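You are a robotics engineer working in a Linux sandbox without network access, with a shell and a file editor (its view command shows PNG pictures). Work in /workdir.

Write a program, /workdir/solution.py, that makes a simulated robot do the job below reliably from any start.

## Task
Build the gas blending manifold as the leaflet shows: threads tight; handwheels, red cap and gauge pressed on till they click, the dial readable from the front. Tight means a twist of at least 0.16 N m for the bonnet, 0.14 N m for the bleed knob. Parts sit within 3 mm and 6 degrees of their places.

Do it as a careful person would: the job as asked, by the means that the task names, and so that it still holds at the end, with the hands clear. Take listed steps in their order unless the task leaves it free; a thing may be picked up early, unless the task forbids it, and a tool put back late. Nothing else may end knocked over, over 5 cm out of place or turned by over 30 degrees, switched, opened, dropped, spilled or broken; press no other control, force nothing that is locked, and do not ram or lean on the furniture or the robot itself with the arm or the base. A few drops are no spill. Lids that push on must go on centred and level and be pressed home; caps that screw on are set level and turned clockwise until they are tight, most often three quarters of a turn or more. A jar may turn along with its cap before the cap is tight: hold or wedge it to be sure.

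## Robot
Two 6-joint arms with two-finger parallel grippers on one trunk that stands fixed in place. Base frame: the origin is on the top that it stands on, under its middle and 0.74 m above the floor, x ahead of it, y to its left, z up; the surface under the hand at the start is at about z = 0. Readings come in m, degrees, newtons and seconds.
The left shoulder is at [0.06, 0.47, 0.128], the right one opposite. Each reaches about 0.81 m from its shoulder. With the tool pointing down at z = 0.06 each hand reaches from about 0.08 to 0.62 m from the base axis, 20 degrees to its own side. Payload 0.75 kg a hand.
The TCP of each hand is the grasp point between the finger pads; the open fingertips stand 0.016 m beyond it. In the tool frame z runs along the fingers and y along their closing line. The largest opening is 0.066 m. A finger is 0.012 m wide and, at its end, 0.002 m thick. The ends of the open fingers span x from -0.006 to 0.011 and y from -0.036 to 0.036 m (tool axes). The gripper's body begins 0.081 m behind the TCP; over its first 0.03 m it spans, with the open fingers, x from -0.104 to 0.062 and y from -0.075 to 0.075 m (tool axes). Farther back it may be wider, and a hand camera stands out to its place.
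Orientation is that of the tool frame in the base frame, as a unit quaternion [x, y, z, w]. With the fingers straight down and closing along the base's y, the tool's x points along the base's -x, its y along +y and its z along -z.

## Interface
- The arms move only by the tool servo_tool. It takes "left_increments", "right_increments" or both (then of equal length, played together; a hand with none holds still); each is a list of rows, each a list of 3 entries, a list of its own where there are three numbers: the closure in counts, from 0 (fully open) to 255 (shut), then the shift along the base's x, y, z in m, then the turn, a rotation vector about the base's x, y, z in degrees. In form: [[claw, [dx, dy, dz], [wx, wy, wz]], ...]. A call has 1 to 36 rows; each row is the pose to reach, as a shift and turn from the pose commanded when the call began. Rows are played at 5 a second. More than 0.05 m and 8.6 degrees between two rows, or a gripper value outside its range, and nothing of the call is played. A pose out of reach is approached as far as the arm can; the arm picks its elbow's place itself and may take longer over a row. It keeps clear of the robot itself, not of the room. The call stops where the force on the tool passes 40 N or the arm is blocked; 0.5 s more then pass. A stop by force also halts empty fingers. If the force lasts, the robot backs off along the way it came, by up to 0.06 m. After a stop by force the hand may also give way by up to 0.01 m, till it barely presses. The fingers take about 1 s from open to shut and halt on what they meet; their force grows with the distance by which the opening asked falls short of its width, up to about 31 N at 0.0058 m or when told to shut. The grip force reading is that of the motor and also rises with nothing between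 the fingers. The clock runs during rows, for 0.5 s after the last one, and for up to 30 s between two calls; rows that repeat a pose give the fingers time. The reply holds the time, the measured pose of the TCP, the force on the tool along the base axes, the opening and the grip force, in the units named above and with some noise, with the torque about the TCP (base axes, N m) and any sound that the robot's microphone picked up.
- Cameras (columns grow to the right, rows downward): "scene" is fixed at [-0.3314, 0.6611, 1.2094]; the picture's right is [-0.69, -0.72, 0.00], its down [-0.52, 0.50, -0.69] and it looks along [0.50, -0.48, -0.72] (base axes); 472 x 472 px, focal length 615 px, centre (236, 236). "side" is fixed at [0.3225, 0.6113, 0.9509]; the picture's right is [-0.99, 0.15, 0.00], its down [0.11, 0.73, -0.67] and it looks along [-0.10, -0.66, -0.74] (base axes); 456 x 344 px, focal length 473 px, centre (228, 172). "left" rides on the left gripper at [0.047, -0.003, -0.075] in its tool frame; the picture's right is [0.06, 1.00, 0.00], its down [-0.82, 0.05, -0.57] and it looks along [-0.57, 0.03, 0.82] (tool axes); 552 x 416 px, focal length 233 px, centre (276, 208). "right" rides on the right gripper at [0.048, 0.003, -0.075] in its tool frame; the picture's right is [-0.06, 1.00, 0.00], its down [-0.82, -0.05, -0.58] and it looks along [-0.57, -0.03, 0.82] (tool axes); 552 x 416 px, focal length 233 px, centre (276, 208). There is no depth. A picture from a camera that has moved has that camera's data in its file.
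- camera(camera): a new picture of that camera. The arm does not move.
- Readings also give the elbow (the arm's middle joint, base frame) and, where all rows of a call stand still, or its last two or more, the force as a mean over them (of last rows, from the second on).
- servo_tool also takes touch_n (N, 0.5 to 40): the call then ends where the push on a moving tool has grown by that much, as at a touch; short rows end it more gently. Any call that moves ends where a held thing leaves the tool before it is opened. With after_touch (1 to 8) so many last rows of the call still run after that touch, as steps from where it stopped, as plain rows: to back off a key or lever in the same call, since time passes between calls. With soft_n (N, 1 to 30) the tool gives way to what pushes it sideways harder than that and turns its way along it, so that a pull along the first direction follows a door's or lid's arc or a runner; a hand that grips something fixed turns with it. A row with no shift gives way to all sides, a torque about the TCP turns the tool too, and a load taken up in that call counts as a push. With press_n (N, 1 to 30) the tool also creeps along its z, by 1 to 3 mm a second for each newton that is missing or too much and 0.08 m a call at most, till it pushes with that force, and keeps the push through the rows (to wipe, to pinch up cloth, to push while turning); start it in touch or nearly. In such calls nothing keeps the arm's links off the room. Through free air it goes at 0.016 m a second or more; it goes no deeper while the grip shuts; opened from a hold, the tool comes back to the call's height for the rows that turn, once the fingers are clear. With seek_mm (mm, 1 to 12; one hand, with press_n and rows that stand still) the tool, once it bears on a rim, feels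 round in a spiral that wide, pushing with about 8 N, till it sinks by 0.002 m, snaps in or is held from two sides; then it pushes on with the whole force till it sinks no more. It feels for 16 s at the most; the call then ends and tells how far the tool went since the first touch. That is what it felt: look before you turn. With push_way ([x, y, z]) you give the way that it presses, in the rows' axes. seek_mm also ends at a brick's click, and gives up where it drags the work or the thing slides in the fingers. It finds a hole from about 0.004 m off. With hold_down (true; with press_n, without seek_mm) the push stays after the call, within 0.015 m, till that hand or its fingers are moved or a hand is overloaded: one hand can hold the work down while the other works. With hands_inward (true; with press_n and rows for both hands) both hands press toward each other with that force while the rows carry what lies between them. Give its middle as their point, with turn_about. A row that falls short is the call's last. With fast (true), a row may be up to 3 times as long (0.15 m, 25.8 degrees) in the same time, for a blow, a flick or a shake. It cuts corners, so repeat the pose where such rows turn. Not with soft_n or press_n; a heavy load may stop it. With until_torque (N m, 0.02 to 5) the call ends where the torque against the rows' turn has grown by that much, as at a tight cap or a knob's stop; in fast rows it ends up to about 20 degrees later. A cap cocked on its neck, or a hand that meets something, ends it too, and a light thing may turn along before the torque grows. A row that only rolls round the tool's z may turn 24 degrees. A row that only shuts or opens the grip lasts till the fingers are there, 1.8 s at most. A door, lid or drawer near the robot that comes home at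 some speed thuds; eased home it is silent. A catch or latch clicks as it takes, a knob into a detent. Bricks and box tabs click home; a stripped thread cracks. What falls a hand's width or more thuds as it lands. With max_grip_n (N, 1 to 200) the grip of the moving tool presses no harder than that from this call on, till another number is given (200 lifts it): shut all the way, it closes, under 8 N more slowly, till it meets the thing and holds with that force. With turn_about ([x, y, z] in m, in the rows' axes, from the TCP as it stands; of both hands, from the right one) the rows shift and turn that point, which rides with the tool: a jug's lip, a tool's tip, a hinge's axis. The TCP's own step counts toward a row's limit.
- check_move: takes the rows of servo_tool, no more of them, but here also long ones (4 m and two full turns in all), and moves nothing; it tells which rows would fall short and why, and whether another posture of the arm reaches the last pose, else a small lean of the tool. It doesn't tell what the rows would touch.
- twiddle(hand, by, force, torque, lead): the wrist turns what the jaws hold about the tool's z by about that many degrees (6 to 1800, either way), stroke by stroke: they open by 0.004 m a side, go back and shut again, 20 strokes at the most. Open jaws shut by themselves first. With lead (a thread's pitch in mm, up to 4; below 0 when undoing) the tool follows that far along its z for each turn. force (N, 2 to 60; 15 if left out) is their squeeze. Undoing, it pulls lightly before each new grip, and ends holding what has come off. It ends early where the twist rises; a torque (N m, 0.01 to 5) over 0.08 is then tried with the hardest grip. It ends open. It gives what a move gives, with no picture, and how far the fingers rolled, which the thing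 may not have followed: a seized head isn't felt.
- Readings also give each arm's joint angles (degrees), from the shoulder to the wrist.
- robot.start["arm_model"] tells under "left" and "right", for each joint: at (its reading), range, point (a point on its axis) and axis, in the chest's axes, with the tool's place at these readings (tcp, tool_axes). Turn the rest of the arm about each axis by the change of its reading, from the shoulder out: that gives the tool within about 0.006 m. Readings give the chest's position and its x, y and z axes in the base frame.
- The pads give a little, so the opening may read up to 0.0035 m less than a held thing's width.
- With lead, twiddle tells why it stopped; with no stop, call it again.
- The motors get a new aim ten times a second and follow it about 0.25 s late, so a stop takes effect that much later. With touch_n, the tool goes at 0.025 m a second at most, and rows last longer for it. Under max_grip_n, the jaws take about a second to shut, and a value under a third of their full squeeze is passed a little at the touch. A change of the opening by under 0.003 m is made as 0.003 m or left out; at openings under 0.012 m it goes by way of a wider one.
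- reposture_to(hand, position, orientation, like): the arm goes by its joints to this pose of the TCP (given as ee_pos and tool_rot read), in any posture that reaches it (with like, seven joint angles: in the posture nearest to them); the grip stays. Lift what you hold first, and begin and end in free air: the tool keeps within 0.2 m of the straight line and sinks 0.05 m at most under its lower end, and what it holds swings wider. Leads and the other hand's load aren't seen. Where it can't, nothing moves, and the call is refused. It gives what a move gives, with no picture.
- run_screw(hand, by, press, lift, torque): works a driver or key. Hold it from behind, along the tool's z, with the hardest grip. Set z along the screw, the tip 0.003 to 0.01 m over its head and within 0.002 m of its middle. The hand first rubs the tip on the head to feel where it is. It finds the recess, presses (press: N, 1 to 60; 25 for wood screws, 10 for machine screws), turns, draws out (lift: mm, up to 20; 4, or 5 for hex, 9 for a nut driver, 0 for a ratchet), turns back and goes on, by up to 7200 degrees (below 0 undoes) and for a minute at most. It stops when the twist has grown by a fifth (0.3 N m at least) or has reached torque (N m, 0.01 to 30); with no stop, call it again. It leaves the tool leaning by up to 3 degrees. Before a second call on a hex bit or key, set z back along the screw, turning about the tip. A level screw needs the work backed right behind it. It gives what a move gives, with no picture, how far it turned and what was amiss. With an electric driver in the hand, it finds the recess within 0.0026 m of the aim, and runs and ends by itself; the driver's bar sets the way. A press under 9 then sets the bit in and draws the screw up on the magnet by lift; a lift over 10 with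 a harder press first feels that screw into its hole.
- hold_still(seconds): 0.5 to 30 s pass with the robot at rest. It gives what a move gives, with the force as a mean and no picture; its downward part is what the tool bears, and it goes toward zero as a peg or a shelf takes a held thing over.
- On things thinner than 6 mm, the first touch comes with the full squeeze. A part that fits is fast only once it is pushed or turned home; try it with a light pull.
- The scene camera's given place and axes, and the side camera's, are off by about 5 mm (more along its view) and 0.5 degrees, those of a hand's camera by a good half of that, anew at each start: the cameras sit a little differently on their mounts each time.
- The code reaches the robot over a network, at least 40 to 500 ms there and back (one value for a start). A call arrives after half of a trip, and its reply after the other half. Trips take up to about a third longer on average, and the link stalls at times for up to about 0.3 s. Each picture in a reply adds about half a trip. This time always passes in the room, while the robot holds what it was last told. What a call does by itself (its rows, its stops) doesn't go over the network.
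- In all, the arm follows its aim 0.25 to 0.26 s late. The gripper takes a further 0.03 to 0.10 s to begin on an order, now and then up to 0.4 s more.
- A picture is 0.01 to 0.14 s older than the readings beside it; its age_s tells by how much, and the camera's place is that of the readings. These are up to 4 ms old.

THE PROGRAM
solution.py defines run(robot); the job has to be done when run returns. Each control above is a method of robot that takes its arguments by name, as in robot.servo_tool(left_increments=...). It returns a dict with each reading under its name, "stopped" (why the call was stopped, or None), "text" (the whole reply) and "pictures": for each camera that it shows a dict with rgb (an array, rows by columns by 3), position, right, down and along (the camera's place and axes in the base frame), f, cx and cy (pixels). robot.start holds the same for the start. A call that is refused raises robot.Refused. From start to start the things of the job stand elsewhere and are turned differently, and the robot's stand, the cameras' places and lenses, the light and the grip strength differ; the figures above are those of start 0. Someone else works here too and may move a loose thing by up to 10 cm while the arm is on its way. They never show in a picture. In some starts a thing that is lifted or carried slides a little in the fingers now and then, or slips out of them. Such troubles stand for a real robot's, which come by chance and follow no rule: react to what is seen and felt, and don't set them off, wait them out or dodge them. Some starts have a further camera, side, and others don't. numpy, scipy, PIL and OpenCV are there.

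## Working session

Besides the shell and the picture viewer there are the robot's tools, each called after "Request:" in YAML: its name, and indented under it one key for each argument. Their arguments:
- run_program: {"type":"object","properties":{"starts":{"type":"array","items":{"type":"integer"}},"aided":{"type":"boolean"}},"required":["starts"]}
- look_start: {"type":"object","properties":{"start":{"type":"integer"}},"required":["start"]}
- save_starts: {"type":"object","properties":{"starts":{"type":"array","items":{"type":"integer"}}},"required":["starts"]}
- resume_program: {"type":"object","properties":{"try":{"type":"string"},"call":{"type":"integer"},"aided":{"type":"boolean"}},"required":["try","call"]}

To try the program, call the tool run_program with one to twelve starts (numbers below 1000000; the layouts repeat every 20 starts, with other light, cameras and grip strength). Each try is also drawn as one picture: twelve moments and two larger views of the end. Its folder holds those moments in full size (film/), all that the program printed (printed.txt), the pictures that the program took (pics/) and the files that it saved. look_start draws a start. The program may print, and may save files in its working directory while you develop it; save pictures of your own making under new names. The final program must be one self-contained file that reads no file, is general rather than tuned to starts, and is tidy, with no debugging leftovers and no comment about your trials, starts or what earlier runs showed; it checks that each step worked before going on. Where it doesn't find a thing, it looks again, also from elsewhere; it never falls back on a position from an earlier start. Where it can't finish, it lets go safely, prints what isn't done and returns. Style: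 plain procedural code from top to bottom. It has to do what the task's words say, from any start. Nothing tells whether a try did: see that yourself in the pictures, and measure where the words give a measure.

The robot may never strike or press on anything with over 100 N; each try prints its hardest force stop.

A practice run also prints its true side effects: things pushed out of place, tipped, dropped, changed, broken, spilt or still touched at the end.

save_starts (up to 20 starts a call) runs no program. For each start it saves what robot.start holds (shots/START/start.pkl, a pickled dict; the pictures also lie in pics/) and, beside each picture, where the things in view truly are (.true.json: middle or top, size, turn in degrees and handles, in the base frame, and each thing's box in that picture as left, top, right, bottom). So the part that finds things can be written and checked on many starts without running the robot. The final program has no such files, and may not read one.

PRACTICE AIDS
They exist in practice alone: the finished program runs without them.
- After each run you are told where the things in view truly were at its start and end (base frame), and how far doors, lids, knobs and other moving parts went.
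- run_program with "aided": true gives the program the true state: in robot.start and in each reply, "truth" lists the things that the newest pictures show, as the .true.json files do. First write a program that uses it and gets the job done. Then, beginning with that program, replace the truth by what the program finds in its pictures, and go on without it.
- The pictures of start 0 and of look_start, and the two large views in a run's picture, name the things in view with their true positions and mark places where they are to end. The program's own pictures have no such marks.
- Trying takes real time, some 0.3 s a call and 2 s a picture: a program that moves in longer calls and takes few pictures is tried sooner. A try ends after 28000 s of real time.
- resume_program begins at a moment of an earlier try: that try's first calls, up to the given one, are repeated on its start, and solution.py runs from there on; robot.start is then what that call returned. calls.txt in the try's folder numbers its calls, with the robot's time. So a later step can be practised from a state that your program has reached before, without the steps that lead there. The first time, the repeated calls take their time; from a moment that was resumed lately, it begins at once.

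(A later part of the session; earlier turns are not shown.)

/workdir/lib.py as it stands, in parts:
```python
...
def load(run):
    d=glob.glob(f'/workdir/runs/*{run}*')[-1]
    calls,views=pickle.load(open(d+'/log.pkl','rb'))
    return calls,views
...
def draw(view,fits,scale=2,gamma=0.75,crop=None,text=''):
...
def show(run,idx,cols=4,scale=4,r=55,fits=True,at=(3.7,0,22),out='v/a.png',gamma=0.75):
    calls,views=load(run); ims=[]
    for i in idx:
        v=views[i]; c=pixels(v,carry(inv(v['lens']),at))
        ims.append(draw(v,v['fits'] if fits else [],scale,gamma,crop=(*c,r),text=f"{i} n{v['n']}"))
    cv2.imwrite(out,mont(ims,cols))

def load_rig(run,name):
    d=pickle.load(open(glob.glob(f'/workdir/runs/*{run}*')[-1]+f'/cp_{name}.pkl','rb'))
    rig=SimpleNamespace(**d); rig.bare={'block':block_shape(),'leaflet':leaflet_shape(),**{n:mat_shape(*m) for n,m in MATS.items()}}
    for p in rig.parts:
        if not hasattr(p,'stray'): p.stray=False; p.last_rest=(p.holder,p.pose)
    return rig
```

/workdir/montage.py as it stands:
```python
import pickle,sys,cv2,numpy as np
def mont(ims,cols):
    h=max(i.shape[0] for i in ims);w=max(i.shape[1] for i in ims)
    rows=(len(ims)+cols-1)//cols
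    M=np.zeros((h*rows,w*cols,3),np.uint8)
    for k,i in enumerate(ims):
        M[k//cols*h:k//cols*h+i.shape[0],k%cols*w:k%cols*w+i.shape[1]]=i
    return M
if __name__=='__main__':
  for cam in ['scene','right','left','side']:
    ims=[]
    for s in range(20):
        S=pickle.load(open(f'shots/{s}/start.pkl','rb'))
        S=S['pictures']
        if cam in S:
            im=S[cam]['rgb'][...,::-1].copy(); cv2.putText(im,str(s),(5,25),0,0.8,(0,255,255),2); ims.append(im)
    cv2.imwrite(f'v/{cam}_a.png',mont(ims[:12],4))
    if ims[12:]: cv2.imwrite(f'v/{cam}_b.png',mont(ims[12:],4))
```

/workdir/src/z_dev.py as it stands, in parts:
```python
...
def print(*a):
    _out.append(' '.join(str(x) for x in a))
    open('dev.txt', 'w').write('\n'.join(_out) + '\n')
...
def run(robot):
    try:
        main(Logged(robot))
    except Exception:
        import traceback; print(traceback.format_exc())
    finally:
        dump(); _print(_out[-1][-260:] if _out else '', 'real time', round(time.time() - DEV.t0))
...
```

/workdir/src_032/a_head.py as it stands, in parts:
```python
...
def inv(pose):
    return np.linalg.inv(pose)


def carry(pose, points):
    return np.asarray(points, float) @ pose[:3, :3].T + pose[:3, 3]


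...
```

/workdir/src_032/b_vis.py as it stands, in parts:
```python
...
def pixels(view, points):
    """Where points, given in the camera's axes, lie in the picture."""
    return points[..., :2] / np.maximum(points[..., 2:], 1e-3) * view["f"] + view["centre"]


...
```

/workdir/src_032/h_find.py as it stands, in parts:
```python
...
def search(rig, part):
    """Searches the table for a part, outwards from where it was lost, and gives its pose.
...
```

```bash
cd /workdir && for s in 1 5 7; do echo "## $s"; grep -E "=====|Mishap|SABOT|agreed|closed|PASSED|BLOCKED" runs/033_start$s/dev.txt | cut -c1-170; done
```

```text
## 1
[16 v7] ===== seat t 36.6
[24] t=54.1 closed pos [229.86  -6.65  36.34] F [-1.15, -1.47, 0.19] M [0.02, -0.08, 0.05] w 10.6 33.1 
[29 v11] SABOTAGE [  8.72 -37.2    0.  ]
Mishap: dropped.
[40 v15]   agreed [(0.65, 'P', 98, 22, 5), (0.44, 'P', 108, 32, 7), (0.44, 'P', 85, -157, 5), (0.43, '', 90, -160, 6), (0.43, 'P', 87, -160, 4), (0.43, '', 90, -162, 6), 
[49] t=125.4 closed pos [199.95 -66.5   18.94] F [-0.79, -2.01, -0.17] M [0.11, -0.02, -0.06] w 10.9 33.1 
[72 v24]   agreed [(0.64, 'P', 94, -58, 13), (0.64, '', 90, -56, 14), (0.63, '', 90, -58, 14), (0.61, 'P', 79, 124, 14), (0.61, 'P', 103, -55, 12), (0.52, 'P', 106, -53, 
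[82] t=207.8 closed pos [317.17  24.43  26.13] F [-0.78, -0.89, 0.05] M [0.1, 0.05, -0.02] w 10.9 33.0 
[94 v30] BLOCKED seat [ 0.58 -0.02 55.33] aim [0. 0.]
[97 v30] BLOCKED seat [-0.31 -0.08 55.47] aim [-0.6  0. ]
[100 v30] BLOCKED seat [-0.5  -0.03 55.44] aim [-1.2  0.2]
[103 v30] BLOCKED seat [ 0.48  0.28 55.4 ] aim [1.4 0.2]
[105 v30] BLOCKED seat [-0.69  0.03 55.4 ] aim [-1.6  0. ]
[108 v30] BLOCKED seat [ 0.18 -0.38 55.45] aim [ 1.6 -0.2]
[110 v30] BLOCKED seat [ 1.97  0.19 57.45] aim [1.8 0. ]
[113 v30] BLOCKED seat [-0.53  0.31 55.48] aim [-1.8  0. ]
[115 v30] BLOCKED seat [-0.57  0.17 55.55] aim [-1.8 -0.4]
Mishap: the seat does not go in.
[126 v32] BLOCKED seat [-0.56 -0.2  56.36] aim [0. 0.]
[128 v32] BLOCKED seat [ 0.37  0.23 56.25] aim [0.6 0. ]
[130 v32] BLOCKED seat [ 0.58  0.22 56.24] aim [ 1.  -0.4]
[132 v32] BLOCKED seat [-0.44  0.07 56.13] aim [-1.2  0.6]
[135 v32] BLOCKED seat [ 0.52 -0.32 56.23] aim [ 1.  -0.8]
[137 v32] BLOCKED seat [-0.52 -0.22 57.31] aim [-1.6  0.2]
[141 v32] BLOCKED seat [ 0.54 -0.16 56.17] aim [1.8 0. ]
[144 v32] BLOCKED seat [-0.51  0.3  56.41] aim [-1.8  0.2]
[148 v32] BLOCKED seat [ 0.53  0.13 56.3 ] aim [1.8 0. ]
Mishap: the seat does not go in.
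[159 v34] BLOCKED seat [-0.42 -0.1  55.69] aim [0. 0.]
[162 v34] BLOCKED seat [ 0.57  0.09 55.85] aim [0.8 0. ]
[164 v34] BLOCKED seat [-0.11  0.67 55.92] aim [-1.2  0.4]
[167 v34] BLOCKED seat [-0.52  0.05 55.83] aim [-1.4  0. ]
[170 v34] BLOCKED seat [ 0.6   0.02 55.84] aim [ 1.4 -0.4]
[172 v34] BLOCKED seat [-0.31 -0.38 55.96] aim [-1.6 -0.2]
[174 v34] BLOCKED seat [-1.3   0.07 57.52] aim [-1.8  0. ]
[178 v34] BLOCKED seat [ 0.43  0.41 55.69] aim [1.8 0. ]
[181 v34] BLOCKED seat [ 0.36  0.07 55.84] aim [ 1.8 -0.2]
Mishap: the seat does not go in.
[192 v36] BLOCKED seat [-0.14 -0.11 57.08] aim [0. 0.]
[196 v36] BLOCKED seat [ 0.2  -0.01 57.15] aim [1. 0.]
[198 v36] BLOCKED seat [-0.37  0.17 56.75] aim [-1.2  0.2]
[202 v36] BLOCKED seat [ 0.84  0.24 56.94] aim [1.4 0. ]
[204 v36] BLOCKED seat [-0.19 -0.05 57.01] aim [-1.4 -0.2]
[206 v36] BLOCKED seat [-0.44  0.03 56.98] aim [-1.6  0. ]
[210 v36] BLOCKED seat [-0.86  0.15 57.11] aim [-1.8  0. ]
[213 v36] BLOCKED seat [-0.73 -0.14 56.87] aim [ 1.4 -0.6]
[215 v36] BLOCKED seat [ 0.43 -0.02 57.06] aim [ 1.6 -0.4]
Mishap: the seat does not go in.
[226 v38] BLOCKED seat [ 0.17  0.04 57.04] aim [0. 0.]
[228 v38] BLOCKED seat [ 0.    0.15 57.03] aim [-1.  0.]
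[232 v38] BLOCKED seat [-0.49  0.32 56.83] aim [-1.2  0. ]
[235 v38] BLOCKED seat [-0.06  0.   57.24] aim [1.4 0. ]
[238 v38] BLOCKED seat [ 0.58  0.38 57.08] aim [ 1.4 -0.2]
[240 v38] BLOCKED seat [-0.24 -0.31 56.96] aim [-1.4 -0.4]
[242 v38] BLOCKED seat [ 0.34 -0.34 57.08] aim [ 1.6 -0.2]
[245 v38] BLOCKED seat [-0.61 -0.15 57.  ] aim [-1.6 -0.2]
[248 v38] BLOCKED seat [ 0.53  0.12 57.22] aim [1.8 0. ]
Mishap: the seat does not go in.
[258 v40] BLOCKED seat [-0.1   0.07 56.93] aim [0. 0.]
[261 v40] BLOCKED seat [ 0.89 -0.1  57.22] aim [1. 0.]
[264 v40] BLOCKED seat [-0.05 -0.08 57.11] aim [-1.2  0. ]
[267 v40] BLOCKED seat [-0.3   0.04 57.3 ] aim [-1.4  0. ]
[270 v40] BLOCKED seat [-1.02  0.13 57.03] aim [-1.6  0. ]
[273 v40] BLOCKED seat [-1.    0.19 57.11] aim [1.2 0.8]
[276 v40] BLOCKED seat [ 0.12  0.58 57.06] aim [1.2 0.8]
[279 v40] BLOCKED seat [ 0.05  0.14 57.01] aim [1.8 0.2]
[281 v40] BLOCKED seat [ 0.17  0.12 57.  ] aim [1.8 0.2]
Mishap: the seat does not go in.
[291 v42] BLOCKED seat [ 0.63  0.32 57.6 ] aim [0. 0.]
[293 v42] BLOCKED seat [-0.02  0.06 57.69] aim [-0.6  0. ]
[295 v42] BLOCKED seat [-0.11  0.11 57.76] aim [-1.  -0.2]
[299 v42] BLOCKED seat [-0.57  0.15 57.63] aim [-1.4  0. ]
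[301 v42] BLOCKED seat [-1.51 -0.24 59.25] aim [ 1.2 -0.6]
[304 v42] BLOCKED seat [ 0.22 -0.62 57.53] aim [ 1.2 -0.6]
[308 v42] BLOCKED seat [ 0.6  -0.24 57.53] aim [ 1.6 -0.2]
[310 v42] BLOCKED seat [ 0.71 -0.08 57.64] aim [1.8 0. ]
[312 v42] BLOCKED seat [ 1.24  0.13 58.44] aim [2. 0.]
Mishap: the seat does not go in.
[315 v42] ===== seat t 492.6
[323] t=507.9 closed pos [227.14 106.12  37.53] F [1.18, 3.97, 1.11] M [-0.24, 0.04, 0.03] w 10.9 33.2 
[336 v48] PASSED seat 0 [ 0.49 -0.3  51.39]
[339 v49] ===== stem t 532.4
[348] t=549.7 closed pos [282.97 105.17  40.94] F [-0.94, -1.93, 0.03] M [0.12, -0.09, 0.02] w 7.6 32.9 
[353 v53] SABOTAGE [   5.26 -323.3     0.  ]
Mishap: dropped.
[364 v57]   agreed [(0.62, '', 96, -55, 6), (0.61, '', 96, -55, 6), (0.56, 'P', 95, -55, 4), (0.56, 'P', 95, -54, 4), (0.47, '', 96, -46, 6), (0.44, 'P', 13, -151, 17), (
[370 v59]   agreed [(0.48, '', 96, 88, 6), (0.44, 'P', 86, 93, 7), (0.42, '', 96, -87, 6), (0.4, '', 96, 89, 6), (0.38, 'P', 128, -70, 12), (0.37, 'P', 88, 87, 8), (0.37,
[390] t=721.6 closed pos [ 393.05 -205.53   19.43] F [0.18, -0.24, 0.31] M [0.09, 0.04, -0.02] w 7.6 32.9 
[415 v72]   agreed [(0.7, '', 96, -64, 14), (0.7, '', 96, -64, 14), (0.66, 'P', 96, -64, 13), (0.65, '', 96, -59, 14), (0.55, 'P', 89, -68, 15), (0.5, 'P', 101, -61, 15),
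[424] t=807.4 closed pos [323.78  24.05  26.47] F [-1.3, -0.98, 0.22] M [0.05, -0.1, -0.11] w 7.6 33.0 
Mishap: the block is not where it was.
[442 v81] PASSED stem 0 [-0.4   0.21 63.31]
[445 v82] ===== packing t 846.0
[453] t=862.6 closed pos [343.62  48.41  29.75] F [-1.71, -2.95, -0.35] M [0.11, -0.16, 0.03] w 13.9 32.9 
[458 v86] SABOTAGE [ -0.04  -2.62 -40.63]
Mishap: dropped.
[470 v90]   agreed [(0.79, '', 0, 161, 10), (0.79, '', 0, 20, 10), (0.73, 'P', 2, -126, 11), (0.73, 'P', 2, 57, 12), (0.62, 'P', 12, -53, 10), (0.62, '', 0, 23, 10), (0.6
[480] t=916.3 closed pos [334.41  -1.93  24.61] F [1.08, 1.4, 1.52] M [-0.18, -0.03, 0.01] w 13.9 32.8 
[494 v96] PASSED packing 0 [-0.16 -0.57 88.57]
[500 v97] ===== bonnet t 942.2
[509] t=959.9 closed pos [ 243.86 -589.01   43.25] F [2.45, -1.33, -0.55] M [0.03, 0.19, 0.02] w 25.1 33.0 
[514 v101] SABOTAGE [ -0.35   2.43 -46.41]
Mishap: dropped.
[527] t=991.4 closed pos [ 243.41 -587.28   43.6 ] F [2.87, -1.33, -0.92] M [0.02, 0.19, 0.0] w 25.1 32.5 
[545 v108] PASSED bonnet 0 [-0.19  0.5  51.11]
[573 v109] ===== green wheel t 1118.8
[582] t=1138.3 closed pos [ 311.3  -587.15   31.75] F [0.41, -0.32, -0.42] M [0.03, 0.01, -0.03] w 38.9 33.1 
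[587 v113] SABOTAGE [ -1.44   1.27 -47.87]
Mishap: dropped.
Mishap: the green wheel is not where it was.
[608 v120]   agreed [(0.62, '', 0, 39, 18), (0.62, '', 0, 139, 18), (0.62, '', 0, 173, 18), (0.62, '', 0, 61, 18), (0.61, 'P', 2, 13, 21), (0.61, 'P', 1, -6, 21), (0.61, 
[614 v122]   agreed [(0.35, '', 90, -136, 20), (0.34, '', 90, -136, 20), (0.32, '', 90, -133, 20), (0.32, 'P', 99, -46, 22), (0.31, 'P', 100, -45, 22), (0.3, 'P', 92, -13
[630] t=1320.0 closed pos [ 381.29 -591.82   32.02] F [2.75, -1.2, -0.18] M [0.15, 0.04, -0.09] w 39.6 32.9 
[646 v131] PASSED green wheel 0 [ 0.95  0.57 82.9 ]
## 5
[16 v7] ===== seat t 33.6
[24] t=49.4 closed pos [251.27 -16.3   35.7 ] F [0.19, -0.07, -0.12] M [0.19, -0.01, -0.05] w 11.2 26.5 
[29 v11] SABOTAGE [  2.3   -1.83 -41.59]
Mishap: dropped.
[41 v15]   agreed [(0.48, '', 90, 89, 6), (0.48, '', 90, -87, 6), (0.43, 'P', 89, 90, 6), (0.43, '', 90, -91, 6), (0.42, '', 90, 90, 6), (0.41, '', 90, -89, 6), (0.41, 'P
[47 v17]   agreed [(0.72, '', 180, 148, 14), (0.72, '', 180, -5, 14), (0.66, 'P', 179, -35, 12), (0.65, 'P', 177, 114, 13), (0.63, 'P', 178, 149, 15), (0.61, 'P', 177, 13
[56] t=136.0 closed pos [223.93 -31.25  25.42] F [-1.07, -1.28, 0.63] M [-0.02, 0.05, -0.07] w 10.9 26.0 
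[89 v26]   agreed [(0.72, '', 90, -29, 14), (0.71, '', 90, -29, 14), (0.66, '', 90, 151, 14), (0.66, '', 90, 149, 14), (0.64, 'P', 92, -29, 12), (0.63, 'P', 92, -29, 12),
Mishap: the stem is not where it was.
[106 v32]   agreed [(0.46, '', 96, 88, 6), (0.46, '', 96, 88, 6), (0.44, 'P', 87, 91, 10), (0.43, 'P', 88, 86, 7), (0.41, '', 96, -86, 6), (0.41, '', 96, 29, 6), (0.39, '
[115 v35]   agreed [(0.46, '', 96, -86, 6), (0.44, '', 96, 88, 6), (0.43, '', 96, -87, 6), (0.42, '', 96, 88, 6), (0.41, '', 96, -83, 6), (0.41, 'P', 109, 80, 8), (0.39, 
[122 v38]   agreed [(0.43, '', 96, 73, 6), (0.4, '', 96, 77, 6), (0.4, '', 96, -20, 6), (0.39, '', 96, 136, 6), (0.38, 'P', 127, 70, 11), (0.38, '', 96, 147, 6), (0.37, '
[128 v40]   agreed [(0.54, '', 96, -134, 14), (0.48, '', 96, 46, 14), (0.43, '', 96, 46, 14), (0.41, 'P', 130, -133, 19), (0.39, 'P', 131, 48, 17), (0.38, 'P', 112, 46, 1
[143] t=413.8 closed pos [347.5   14.67  27.28] F [-2.13, -3.58, 2.81] M [-0.07, 0.21, 0.06] w 10.6 26.4 
[166 v51]   agreed [(0.65, '', 90, -178, 14), (0.65, '', 90, -180, 14), (0.64, '', 90, 3, 14), (0.64, '', 90, 1, 14), (0.59, 'P', 90, -180, 14), (0.53, 'P', 102, 179, 8),
[175] t=498.4 closed pos [335.36 -11.71  26.  ] F [1.19, 5.18, 0.27] M [-0.14, -0.02, -0.2] w 11.2 26.2 
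[188 v57] BLOCKED seat [ 0.33 -0.07 54.19] aim [0. 0.]
[191 v57] BLOCKED seat [-0.65 -0.08 54.02] aim [-0.8  0. ]
[194 v57] PASSED seat 2 [ 0.4   0.31 53.98]
[198 v58] ===== stem t 526.7
[207] t=543.2 closed pos [310.7  -14.41  38.89] F [-0.56, -1.12, 0.12] M [0.01, 0.07, -0.05] w 7.6 25.8 
[212 v62] SABOTAGE [  0.8   1.7 -25.2]
Mishap: dropped.
[226 v67]   agreed [(0.43, '', 96, -85, 6), (0.43, '', 96, 88, 6), (0.42, '', 96, -83, 6), (0.41, 'P', 109, 79, 8), (0.41, '', 96, 88, 6), (0.41, '', 96, -87, 6), (0.4, '
[238 v71]   agreed [(0.5, '', 96, 84, 6), (0.48, '', 96, 78, 6), (0.47, '', 96, 88, 6), (0.45, '', 96, 85, 6), (0.43, '', 96, 80, 6), (0.4, '', 96, -93, 6), (0.38, 'P', 1
[246 v74]   agreed [(0.51, '', 96, 88, 6), (0.5, '', 96, 84, 6), (0.47, '', 96, -84, 6), (0.45, '', 96, 85, 6), (0.43, 'P', 89, 90, 7), (0.39, 'P', 89, -90, 8), (0.39, 'P
Mishap: the stem lies where the hand cannot get at it.
[276 v85]   agreed [(0.5, '', 96, -84, 6), (0.47, '', 96, -84, 6), (0.47, '', 96, 87, 6), (0.47, '', 96, 82, 6), (0.44, 'P', 91, 89, 7), (0.43, 'P', 107, 74, 9), (0.43, '
[282 v87]   agreed [(0.46, '', 96, 80, 6), (0.46, '', 96, 88, 6), (0.46, '', 96, 87, 6), (0.45, 'P', 89, 90, 7), (0.43, 'P', 86, 92, 11), (0.42, '', 96, -88, 6), (0.39, '
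[290 v90]   agreed [(0.5, '', 96, 151, 14), (0.45, '', 96, -16, 14), (0.45, '', 96, 148, 14), (0.45, 'P', 31, 177, 26), (0.45, '', 96, -18, 14), (0.44, '', 96, 151, 14), 
[298 v93]   agreed [(0.49, '', 96, 149, 14), (0.49, '', 96, 151, 14), (0.48, '', 96, -16, 14), (0.48, '', 96, -14, 14), (0.45, '', 96, 159, 14), (0.45, '', 96, -28, 14), 
Mishap: the stem lies where the hand cannot get at it.
[318 v101]   agreed [(0.48, '', 96, 85, 6), (0.46, '', 96, 88, 6), (0.46, '', 96, 85, 6), (0.42, '', 96, -85, 6), (0.42, '', 96, -88, 6), (0.4, 'P', 89, -90, 7), (0.39, '
[324 v103]   agreed [(0.47, '', 96, -86, 6), (0.44, '', 96, 88, 6), (0.42, '', 96, -86, 6), (0.4, 'P', 107, -78, 8), (0.39, 'P', 89, -91, 6), (0.39, 'P', 109, 81, 7), (0.
[335 v107]   agreed [(0.53, '', 96, 162, 14), (0.52, '', 96, 151, 14), (0.51, '', 96, -29, 14), (0.51, '', 96, -27, 14), (0.48, '', 96, 148, 14), (0.45, 'P', 95, 162, 12)
[340 v109]   agreed [(0.43, '', 96, 88, 17), (0.4, 'P', 91, 91, 17), (0.4, '', 96, 94, 17), (0.38, 'P', 90, 89, 17), (0.38, '', 96, 93, 17), (0.38, '', 96, 90, 17), (0.37
[346 v111]   agreed [(0.48, '', 96, -15, 14), (0.48, '', 96, -17, 14), (0.47, '', 96, -28, 14), (0.45, 'P', 94, 160, 12), (0.45, '', 96, 149, 14), (0.45, '', 96, -31, 14)
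[351 v113]   agreed [(0.5, '', 96, 155, 14), (0.46, '', 96, -15, 14), (0.45, 'P', 93, 150, 12), (0.45, '', 96, -16, 14), (0.43, 'P', 109, 146, 14), (0.42, 'P', 48, 172, 2
[369] t=1328.2 closed pos [273.26  11.19  30.36] F [-0.33, -1.54, 0.57] M [-0.17, 0.1, -0.08] w 7.3 26.2 
[393 v126]   agreed [(0.66, '', 96, 177, 14), (0.58, '', 96, -4, 14), (0.56, '', 96, -1, 14), (0.55, 'P', 88, 180, 12), (0.55, '', 96, 0, 14), (0.51, 'P', 108, 171, 12), 
[402] t=1402.8 closed pos [336.36  14.54  26.38] F [-1.24, -4.78, 0.84] M [-0.05, 0.1, -0.05] w 7.3 25.6 
[412 v132] PASSED stem 0 [-0.48  0.03 63.69]
[415 v133] ===== packing t 1421.5
[425] t=1438.5 closed pos [369.97  41.08  28.28] F [2.45, 3.7, 0.61] M [-0.16, 0.18, -0.04] w 14.0 26.1 
[430 v137] SABOTAGE [  1.25   0.2  -24.73]
Mishap: dropped.
[442 v141]   agreed [(0.82, '', 0, -50, 10), (0.82, '', 0, 3, 10), (0.76, 'P', 1, 112, 10), (0.75, 'P', 1, -85, 11), (0.75, 'P', 3, 40, 12), (0.75, 'P', 4, -4, 12), (0.54
[452] t=1484.8 closed pos [390.99  74.53  26.93] F [-0.29, -1.59, 0.72] M [-0.14, 0.01, -0.02] w 14.0 26.2 
[464 v147] PASSED packing 0 [ 0.02 -0.72 88.61]
[470 v148] ===== bonnet t 1506.4
[479] t=1520.2 closed pos [ 249.25 -476.15   42.13] F [1.42, -0.16, -0.3] M [-0.08, -0.25, 0.04] w 25.2 26.4 
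[484 v152] SABOTAGE [  2.19  -2.62 -67.98]
Mishap: dropped.
[496 v156]   agreed [(0.67, '', 0, -134, 25), (0.67, '', 0, 101, 25), (0.63, 'P', 2, -157, 24), (0.62, 'P', 2, -123, 23), (0.58, 'P', 4, 164, 23), (0.57, 'P', 2, 111, 24)
[506] t=1584.7 closed pos [ 252.32 -477.86   41.84] F [0.82, -0.09, -0.87] M [-0.06, 0.04, 0.03] w 25.2 25.8 
[524 v162] PASSED bonnet 0 [ 0.16  0.13 51.79]
[555 v163] ===== black wheel t 1699.5
[564] t=1716.4 closed pos [ 316.78 -539.8    30.49] F [2.69, -0.92, -0.77] M [0.09, -0.05, -0.04] w 38.9 25.6 
[569 v167] SABOTAGE [ -2.38   0.48 -68.31]
Mishap: dropped.
[581 v171]   agreed [(0.71, '', 0, 74, 18), (0.71, '', 0, 126, 18), (0.67, 'P', 1, -4, 19), (0.67, 'P', 1, 57, 20), (0.67, 'P', 1, -20, 20), (0.66, 'P', 0, -103, 20), (0.
[591] t=1784.0 closed pos [ 313.72 -538.81   29.45] F [2.66, -1.07, -0.32] M [0.04, -0.04, -0.02] w 38.9 25.9 
[606 v177] PASSED black wheel 0 [-0.16  0.41 83.92]
## 7
[14 v6] ===== seat t 29.1
[22] t=44.7 closed pos [250.32  41.43  36.72] F [1.41, 3.69, 0.13] M [-0.29, 0.04, 0.03] w 11.1 27.6 
[27 v10] SABOTAGE [  8.36 -34.75   0.  ]
Mishap: dropped.
[38 v14]   agreed [(0.71, 'P', 89, -17, 7), (0.65, '', 90, 161, 14), (0.64, '', 90, -18, 14), (0.64, '', 90, -17, 14), (0.63, '', 90, -18, 14), (0.63, 'P', 88, -19, 11), 
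[47] t=106.3 closed pos [289.38   9.12  25.65] F [1.55, 2.34, 0.73] M [-0.22, 0.14, -0.03] w 10.7 27.7 
[75 v23]   agreed [(0.48, '', 90, 93, 6), (0.47, '', 90, -89, 6), (0.42, 'P', 71, 96, 10), (0.41, 'P', 90, -89, 5), (0.4, 'P', 106, -76, 9), (0.4, 'P', 82, 96, 8), (0.36,
[81 v25]   agreed [(0.51, '', 90, 90, 6), (0.49, '', 90, -90, 6), (0.45, 'P', 106, -77, 6), (0.44, '', 90, -90, 6), (0.44, 'P', 107, -85, 8), (0.43, '', 90, 92, 6), (0.43
[90 v28]   agreed [(0.71, '', 90, -151, 14), (0.71, '', 90, -150, 14), (0.67, 'P', 95, -151, 13), (0.67, 'P', 92, -149, 13), (0.64, '', 90, 31, 14), (0.64, '', 90, 30, 14
[99] t=263.9 closed pos [330.98  15.78  25.47] F [-0.67, -3.5, 0.76] M [0.07, 0.03, 0.17] w 10.7 28.5 
[111 v34] PASSED seat 0 [ 0.05  0.37 52.8 ]
[115 v35] ===== stem t 285.3
Mishap: the stem is not where it was.
Mishap: the stem is not where it was.
Mishap: the stem is not where it was.
[156 v49]   agreed [(0.54, '', 96, 88, 6), (0.49, '', 96, 86, 6), (0.49, '', 96, 82, 6), (0.44, '', 96, -88, 6), (0.44, '', 96, -84, 6), (0.43, 'P', 110, 80, 7), (0.43, '
```

```bash
cd /workdir && grep -n "^\[\(89\|9[0-3]\) v" runs/033_start11/dev.txt | head -12 | cut -c1-200; python - <<'E'
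from lib import *
calls,views=load('033_start11')
for i in range(86,len(calls)):
    n,k,o=calls[i]
    if n=='servo_tool':
        r=k['right_increments']; print(i+1,len(r),np.round(r[0][1],4),np.round(r[0][2],1),np.round(r[-1][1],4),np.round(r[-1][2],1),o['right_joint angles'],o['right_ee_pos'],o['right_contact_force'],o['stopped'], [l for l in o['text'].split('\n') if not l.startswith(('t:','left','right_','chest'))])
    else: print(i+1,n)
print(views[-1]['joints'],views[-2]['joints'])
show('033_start11',[11,13,37,38],cols=4,scale=3,r=60,at=(0,0,40))
E
tail -12 runs/033_start7/dev.txt | cut -c1-200 | head -3; grep -v chose runs/033_start7/dev.txt | sed -n '/===== stem/,$p' | cut -c1-200 | head -50
```

```text
96:[89 v36] sight valve mat 0.73/473 [-0.42  0.3  -0.29  0.06 -0.15  0.05]
97:[89 v36]   chose 442 of which risk 184 at [163.11 267.85  17.08] yaw 76 lean 53 [ 84.  63.  40. -15.  24.  19.] 29.4
98:[91 v37] sight valve mat 0.73/456 [ 0.17  0.01 -0.13  0.04 -0.19 -0.02]
99:[91 v37]   fit seat 0.58/12 [-1.8  -2.51  0.21  0.    0.05 -8.25] 
100:[93 v38] sight valve mat 0.74/453 [-0.13 -0.16 -0.09  0.04 -0.17  0.02]
101:[93 v38]   fit seat 0.73/10 [ 0.23  0.08  0.17  0.    0.02 -0.13] 
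108:[93 v38] ===== seat t 296.3
109:[93 v38]   chose 0 of which risk 0 at [241.99  -4.81 178.  ] yaw 69 lean 0 [69. 30. 57. -0. 94. -0.] 66
118:[93 v38] ===== stem t 296.3
119:[93 v38]   chose 45 of which risk 0 at [279.81  12.2  170.94] yaw 65 lean 15 [65. 24. 68.  0. 73. -0.] 66
128:[93 v38] ===== stem t 296.3
129:[93 v38]   chose 45 of which risk 0 at [279.81  12.2  170.94] yaw 65 lean 15 [65. 24. 68.  0. 73. -0.] 66
87 6 [0.   0.   0.02] [ 0.9 -0.4 -0. ] [ 0.   -0.    0.03] [ 0.1 -0.1 -0.5] [71.8, 36.7, 0.0, 55.3, -5.2, 75.0, -0.3] [0.2549, 0.0676, 0.1286] [-1.7, -5.4, -2.4] None ["right joints allow a turn about the tool's z of: [170.0, -170.0]"]
88 10 [-0.02  0.02 -0.  ] [ 1.7 -1.3  1.8] [-0.09  0.1   0.02] [14.1 -3.2 10.8] [76.8, 39.6, 0.0, 49.1, -7.1, 73.9, 1.0] [0.2192, 0.1057, 0.1389] [-3.5, -12.7, -2.9] None ["right hand out of reach, approached as far as the arm can: row 3 (row 3: the arm would meet the robot's body; short by 0.019 m and 2.0 degrees)", "right joints allow a turn about the tool's z of: [170.0, -170.0]"]
89 camera
90 12 [-0.01  0.03 -0.  ] [ 4.7 -2.4  0.4] [-0.05  0.16 -0.09] [32.7 -6.7  4.3] [76.8, 39.6, 0.0, 49.3, -7.2, 73.1, 1.0] [0.2197, 0.1076, 0.1382] [-0.4, -0.2, 1.1] None ["right hand out of reach, approached as far as the arm can: row 1 (row 1: the arm would meet the robot's body; short by 0.03 m and 5.0 degrees)", "right joints allow a turn about the tool's z of: [170.0, -170.0]"]
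91 camera
92 32 [-0.    0.01 -0.01] [ 0.2 -0.7 -0.5] [-0.07  0.15 -0.12] [35.9 -5.9  1.7] [76.8, 39.6, 0.0, 49.4, -7.2, 73.1, 1.0] [0.2197, 0.1077, 0.1381] [1.1, 4.5, 3.6] None ["right hand out of reach, approached as far as the arm can: row 1 (row 1: the arm would meet the robot's body; short by 0.013 m and 1.0 degrees)", "right joints allow a turn about the tool's z of: [170.0, -30.0]"]
93 camera
[76.85 39.44 49.6  -7.26 72.9   1.01] [76.85 39.46 49.51 -7.26 73.    1.01]
    find(rig, other)
    ~~~~^^^^^^^^^^^^
  File "solution.py", line 1139, in find
[115 v35] ===== stem t 285.3
[118 v36] sight valve mat 0.78/916 [ 1.83  1.07 -0.44  0.02 -0.36 -0.05]
[120 v37] sight valve mat 0.71/545 [-0.31 -0.27  0.24  0.07 -0.28 -0.2 ]
Mishap: the stem is not where it was.
[124 v38] sight valve mat 0.78/743 [ 0.    0.22 -0.42  0.02 -0.48  0.11]
[124 v38]   fit stem 0.61/71 [-0.76 -0.87 -0.    0.05  0.07  0.  ] 
[127 v39] sight valve mat 0.78/909 [ 0.37  0.14 -0.4   0.06 -0.37  0.04]
[129 v40] sight valve mat 0.73/618 [-0.4  -0.55  0.09  0.06 -0.29 -0.09]
[129 v40]   fit stem 0.37/79 [-0.3  -0.47 -0.   -0.02 -0.09 -0.  ] 
Mishap: the stem is not where it was.
[133 v41] sight valve mat 0.78/744 [-0.01  0.27 -0.58  0.02 -0.45  0.08]
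[133 v41]   fit stem 0.61/71 [-0.54 -0.95 -0.   -0.02  0.04 -0.  ] 
[136 v42] sight valve mat 0.77/901 [ 0.46  0.2  -0.5   0.04 -0.35  0.07]
[138 v43] sight valve mat 0.73/625 [-0.56 -0.33 -0.05  0.07 -0.28 -0.16]
[138 v43]   fit stem 0.38/79 [-0.44 -0.35 -0.    0.02 -0.01 -0.  ] 
Mishap: the stem is not where it was.
[142 v44] sight valve mat 0.78/743 [ 0.21  0.19 -0.44  0.05 -0.44  0.08]
[142 v44]   fit stem 0.49/71 [-0.01  0.09  0.    0.01 -0.05  0.  ] 
[145 v45]   spotted [(0.66, [472.0, -116.0, 6.0], 96), (0.58, [472.0, -182.0, 6.0], 96), (0.57, [473.0, -191.0, 6.0], 96), (0.56, [471.0, -43.0, 6.0], 96), (0.56, [472.0, -112.0, 6.0], 96)]
[147 v46]   spotted [(0.38, [472.0, -116.0, 6.0], 96), (0.34, [472.0, -124.0, 6.0], 96), (0.33, [471.0, -107.0, 6.0], 96), (0.33, [471.0, -115.0, 6.0], 96), (0.33, [471.0, -125.0, 6.0], 96)]
[147 v46]   spotted [(0.37, [471.0, -117.0, 7.0], 113), (0.37, [470.0, -105.0, 13.0], 68), (0.37, [470.0, -111.0, 11.0], 128), (0.37, [469.0, -103.0, 17.0], 53), (0.36, [470.0, -121.0, 13.0], 127)]
[150 v47]   spotted [(0.35, [473.0, -182.0, 6.0], 96), (0.35, [473.0, -187.0, 6.0], 96), (0.29, [472.0, -187.0, 6.0], 96), (0.28, [473.0, -194.0, 6.0], 96), (0.27, [471.0, -192.0, 6.0], 96)]
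[150 v47]   spotted [(0.35, [472.0, -197.0, 8.0], 110), (0.35, [472.0, -195.0, 8.0], 110), (0.34, [472.0, -193.0, 7.0], 89), (0.33, [472.0, -186.0, 7.0], 90), (0.32, [472.0, -187.0, 8.0], 111)]
[153 v48]   spotted [(0.57, [471.0, -37.0, 6.0], 96), (0.42, [471.0, -42.0, 6.0], 96), (0.37, [470.0, -51.0, 6.0], 96), (0.36, [473.0, -42.0, 20.0], 0), (0.35, [470.0, -47.0, 6.0], 96)]
[153 v48]   spotted [(0.54, [471.0, -37.0, 7.0], 110), (0.52, [471.0, -45.0, 6.0], 89), (0.51, [470.0, -38.0, 7.0], 88), (0.49, [471.0, -46.0, 7.0], 111), (0.49, [470.0, -44.0, 7.0], 110)]
[156 v49]   spotted [(0.52, [472.0, -51.0, 6.0], 96), (0.51, [472.0, -52.0, 6.0], 96), (0.48, [472.0, -37.0, 6.0], 96), (0.47, [471.0, -38.0, 6.0], 96), (0.42, [471.0, -45.0, 6.0], 96)]
[156 v49]   spotted [(0.54, [469.0, -49.0, 9.0], 107), (0.51, [470.0, -45.0, 8.0], 106), (0.49, [471.0, -50.0, 7.0], 108), (0.47, [470.0, -46.0, 8.0], 93), (0.46, [467.0, -46.0, 12.0], 127)]
[156 v49]   agreed [(0.54, '', 96, 88, 6), (0.49, '', 96, 86, 6), (0.49, '', 96, 82, 6), (0.44, '', 96, -88, 6), (0.44, '', 96, -84, 6), (0.43, 'P', 110, 80, 7), (0.43, 'P', 89, 87, 6)]
[156 v49]   spotted [(0.64, [471.0, -116.0, 7.0], 108), (0.58, [467.0, -36.0, 18.0], 31), (0.58, [467.0, -36.0, 18.0], 31), (0.56, [468.0, -42.0, 12.0], 126), (0.56, [465.0, -34.0, 16.0], 48)]
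[159 v50]   spotted [(0.62, [512.0, -21.0, 20.0], 0), (0.59, [519.0, -17.0, 6.0], 96), (0.58, [504.0, -23.0, 20.0], 0), (0.55, [509.0, -20.0, 6.0], 96), (0.53, [473.0, -218.0, 6.0], 96)]
[161 v51]   spotted []
[161 v51]   spotted [(0.3, [510.0, -19.0, 7.0], 90), (0.29, [517.0, -24.0, 19.0], 31), (0.27, [528.0, -23.0, 7.0], 91), (0.27, [509.0, -23.0, 7.0], 90), (0.26, [522.0, -23.0, 7.0], 89)]
[164 v52]   spotted [(0.36, [521.0, -11.0, 6.0], 96), (0.33, [521.0, -5.0, 6.0], 96), (0.33, [520.0, -21.0, 6.0], 96), (0.32, [521.0, -4.0, 6.0], 96), (0.28, [504.0, -9.0, 6.0], 96)]
[164 v52]   spotted [(0.32, [517.0, -7.0, 8.0], 109), (0.31, [511.0, -19.0, 10.0], 131), (0.31, [524.0, -14.0, 7.0], 110), (0.31, [518.0, -24.0, 7.0], 89), (0.3, [504.0, -21.0, 9.0], 110)]
[167 v53]   spotted []
[167 v53]   spotted []
Traceback (most recent call last):
  File "solution.py", line 1650, in run
    main(Logged(robot))
    ~~~~^^^^^^^^^^^^^^^
  File "solution.py", line 1692, in main
    try: do_step(rig, kind, y); ok = 'ok'
         ~~~~~~~^^^^^^^^^^^^^^
  File "solution.py", line 1574, in do_step
    return mount(rig, part, y)
  File "solution.py", line 1531, in mount
    take(rig, part)
    ~~~~^^^^^^^^^^^
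  File "solution.py", line 1344, in take
    review(rig, part)
```

```bash
cd /workdir && cat > t_v.py <<'E'
from lib import *
def crop(run,i,p,r=40,scale=4,fits=False):
    calls,views=CACHE.setdefault(run,None) or CACHE.__setitem__(run,load(run)) or CACHE[run]
    v=views[i]; c=pixels(v,carry(inv(v['camera']),p))
    return draw(v,v['fits'] if fits else [],scale,0.8,crop=(*c,r),text=f"{run[-2:]} v{i}")
CACHE={}
if __name__=='__main__':
    ims=[crop('033_start11',i,(246,85,14)) for i in (11,12,13,35)]
    ims+=[crop('033_start7',i,(304,-8,22)) for i in (38,40,44,45)]
    ims+=[crop('033_start1',i,(325,35,14)) for i in (23,24,26)]+[crop('033_start1',27,(325,35,14))]
    ims+=[crop('033_start1',i,(302,-264,70),fits=f) for i,f in ((29,0),(30,0),(30,1),(42,0))]
    cv2.imwrite('v/a.png',mont(ims,4))
E
python t_v.py; grep -h "BLOCKED seat" runs/02[5-9]*/dev.txt runs/03[02]*/dev.txt | cut -c1-70; python - <<'E'
import pickle,glob,re
for d in sorted(glob.glob('runs/03[023]_*')):
    try: calls,_=pickle.load(open(d+'/log.pkl','rb'))
    except Exception: continue
    L=[(i+1,re.search(r'\(row.*?\)',c[2]['text']).group(0)[1:-1],c[2]['right_joint angles'][:2]) for i,c in enumerate(calls) if 'out of reach' in c[2]['text']]
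    print(d,len(L),L[:5],'max j1',max(c[2]['right_joint angles'][0] for c in calls if 'right_joint angles' in c[2]))
E
```

```text
[33 v12] BLOCKED seat [ 0.9   0.23 56.57] aim [0. 0.]
[87 v28] BLOCKED seat [ 1.45  0.09 56.84] aim [0. 0.]
[33 v12] BLOCKED seat [ 1.25  0.27 57.12] aim [0. 0.]
[61 v20] BLOCKED seat [ 0.64  0.21 56.68] aim [0. 0.]
[84 v26] BLOCKED seat [ 0.72  0.05 58.  ] aim [0. 0.]
runs/030_start20 0 [] max j1 72.3
runs/030_start21 0 [] max j1 73.9
runs/030_start23 11 [(751, "row 1: the arm would meet the robot's body; short by 0.014 m and 1.0 degrees", [76.9, 43.9]), (753, "row 1: the arm would meet the robot's body; short by 0.014 m and 2.0 degrees", [76.9, 43.8]), (755, "row 1: the arm would meet the robot's body; short by 0.023 m and 4.0 degrees", [76.9, 43.7]), (764, "row 9: the arm would meet the robot's body; short by 0.017 m and 2.0 degrees", [77.0, 37.2]), (766, "row 1: the arm would meet the robot's body; short by 0.031 m and 5.0 degrees", [77.0, 37.4])] max j1 77.0
runs/030_start24 0 [] max j1 72.5
runs/030_start25 0 [] max j1 71.4
runs/032_start26 0 [] max j1 73.5
runs/032_start27 0 [] max j1 71.6
runs/032_start28 0 [] max j1 71.6
runs/032_start29 0 [] max j1 70.9
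runs/032_start30 0 [] max j1 71.1
runs/032_start31 0 [] max j1 72.9
runs/033_start1 0 [] max j1 76.3
runs/033_start11 17 [(39, "row 3: the arm would meet the robot's body; short by 0.017 m and 3.0 degrees", [76.9, 39.7]), (41, "row 1: the arm would meet the robot's body; short by 0.03 m and 5.0 degrees", [76.9, 39.7]), (43, "row 1: the arm would meet the robot's body; short by 0.024 m and 4.0 degrees", [76.9, 39.8]), (45, "row 1: the arm would meet the robot's body; short by 0.03 m and 5.0 degrees", [76.9, 39.8]), (47, "row 1: the arm would meet the robot's body; short by 0.019 m and 6.0 degrees", [76.9, 40.1])] max j1 77.0
runs/033_start5 8 [(119, "row 8: the arm would meet the robot's body; short by 0.006 m and 1.0 degrees", [76.8, 40.9]), (127, "row 14: the arm would meet the robot's body; short by 0.001 m and 4.0 degrees", [76.6, 43.1]), (129, "row 1: the arm would meet the robot's body; short by 0.01 m and 6.0 degrees", [76.7, 42.2]), (289, "row 13: the arm would meet the robot's body; short by 0.003 m and 8.0 degrees", [76.7, 36.3]), (297, "row 13: the arm would meet the robot's body; short by 0.002 m and 4.0 degrees", [76.7, 35.4])] max j1 76.8
runs/033_start7 1 [(37, "row 13: the arm would meet the robot's body; short by 0.003 m and 7.0 degrees", [76.7, 38.1])] max j1 76.7Traceback (most recent call last):
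  File "/workdir/t_v.py", line 11, in <module>
    ims+=[crop('033_start1',i,(302,-264,70),fits=f) for i,f in ((29,0),(30,0),(30,1),(42,0))]
          ~~~~^^^^^^^^^^^^^^^^^^^^^^^^^^^^^^^^^^^^^
  File "/workdir/t_v.py", line 4, in crop
    v=views[i]; c=pixels(v,carry(inv(v['camera']),p))
      ~~~~~^^^
IndexError: list index out of range
```

View /workdir/v/a.png

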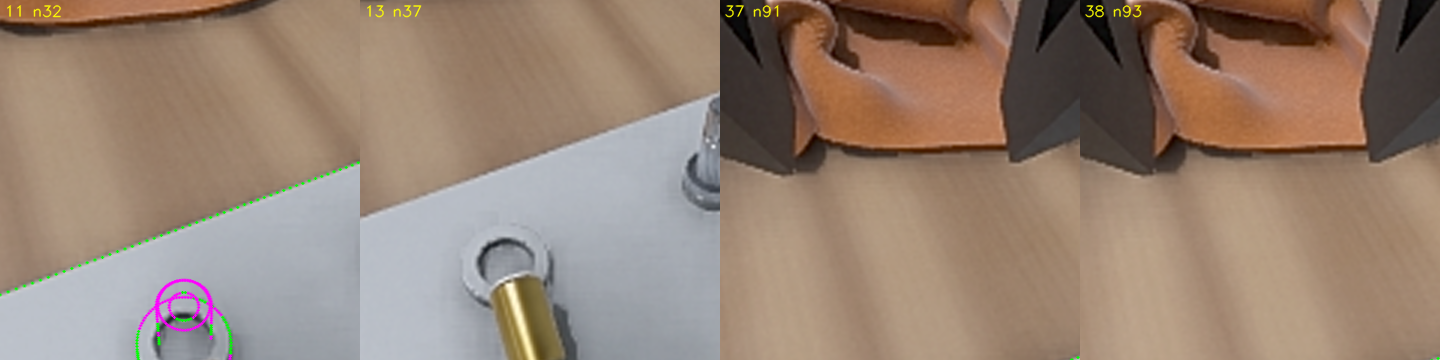

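```bash
cd /workdir && sed -i "s#d=glob.glob(f'/workdir/runs/\*{run}\*')\[-1\]#d=glob.glob(f'/workdir/runs/*{run}')[-1]#; s#glob.glob(f'/workdir/runs/\*{run}\*')\[-1\]+#glob.glob(f'/workdir/runs/*{run}')[-1]+#" lib.py && python t_v.py; grep -n "v2[3-9]\]\|v30\]" runs/033_start1/dev.txt | grep -v "down \[\|BLOCK" | cut -c1-200 | head -30
```

```text
56:[69 v23]   spotted [(0.41, [309.0, 29.0, 14.0], 90), (0.36, [318.0, 32.0, 14.0], 90), (0.36, [315.0, 25.0, 14.0], 90), (0.34, [321.0, 34.0, 14.0], 90), (0.33, [313.0, 34.0, 14.0], 90)]
57:[69 v23]   spotted [(0.85, [317.0, 29.0, 12.0], 103), (0.83, [313.0, 34.0, 14.0], 79), (0.72, [317.0, 29.0, 12.0], 106), (0.46, [315.0, 30.0, 15.0], 73), (0.43, [318.0, 24.0, 14.0], 108)]
58:[69 v23]   chose 0 of which risk 0 at [289.03  37.39  90.15] yaw -17 lean 30 [ 76.  45.  51. -30.  86.  96.] 66
59:[72 v24]   spotted [(0.6, [316.0, 29.0, 14.0], 90), (0.56, [316.0, 29.0, 14.0], 90), (0.39, [316.0, 35.0, 14.0], 90), (0.38, [312.0, 29.0, 14.0], 90), (0.35, [312.0, 39.0, 14.0], 90)]
60:[72 v24]   spotted [(0.69, [316.0, 29.0, 13.0], 94), (0.59, [312.0, 29.0, 18.0], 68), (0.58, [312.0, 35.0, 13.0], 100), (0.56, [311.0, 36.0, 15.0], 114), (0.54, [312.0, 33.0, 16.0], 113)]
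61:[72 v24]   agreed [(0.64, 'P', 94, -58, 13), (0.64, '', 90, -56, 14), (0.63, '', 90, -58, 14), (0.61, 'P', 79, 124, 14), (0.61, 'P', 103, -55, 12), (0.52, 'P', 106, -53, 12), (0.52, 'P', 100, 115, 
62:[72 v24]   chose 45 of which risk 0 at [287.76  -3.53 176.92] yaw 64 lean 15 [64. 22. 71. -0. 72.  0.] 66
63:[75 v25] sight valve mat 0.76/991 [ 0.11 -0.14  0.    0.21 -0.18  0.  ]
64:[75 v25]   chose 54 of which risk 0 at [319.52  23.87  25.77] yaw 122 lean 47 [  48.   41.   79.   55.   59. -105.] 29.4
65:[77 v26] sight valve mat 0.74/695 [ 1.37 -0.71 -0.28  0.01 -0.31 -0.36]
66:[77 v26]   fit seat 0.67/89 [-1.6  -0.77 -0.47  0.01 -0.45 -3.49] 
67:[79 v27] sight valve mat 0.69/386 [-0.21 -0.1  -0.27  0.05 -0.45 -0.09]
68:[79 v27]   fit seat 0.65/87 [-0.1   0.17  0.52 -0.   -0.46  1.07] 
69:[80 v27]    at [ 0.52 -0.02  1.01  0.3  -0.33 -0.38]
70:[81 v27]    at [-1.18  0.3   0.34  0.37 -0.02 -0.64]
72:[83 v28]   fit seat 0.63/61 [-0.7  -0.    0.66 -0.    0.38  0.  ] 
73:[83 v28] in hand [0.1  0.   1.8  0.01 0.84 0.03] -179.82082241988746
74:[84 v28]   chose 0 of which risk 0 at [ 301.83 -246.97   67.83] yaw 36 lean -46 [ 41.  32.  87.   4. 107.   4.] 25.4
75:[86 v29] sight block 0.93/205 [-0.53 -0.32 -0.24  0.17  0.03 -0.16]
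76:[86 v29]   fit seat 0.62/60 [ 0.01 -0.   -1.03  0.    1.83 -0.  ] 
77:[88 v30] sight block 0.89/267 [-0.29 -0.09  0.33  0.23 -0.13  0.02]
78:[88 v30]   fit seat 0.67/62 [ 0.35 -0.    1.55  0.    0.42 -0.  ] 
108:[117 v30]   chose 0 of which risk 0 at [ 300.59 -247.72   67.8 ] yaw 36 lean -44 [ 41.  30.  89.   4. 104.   4.] 25.4
```

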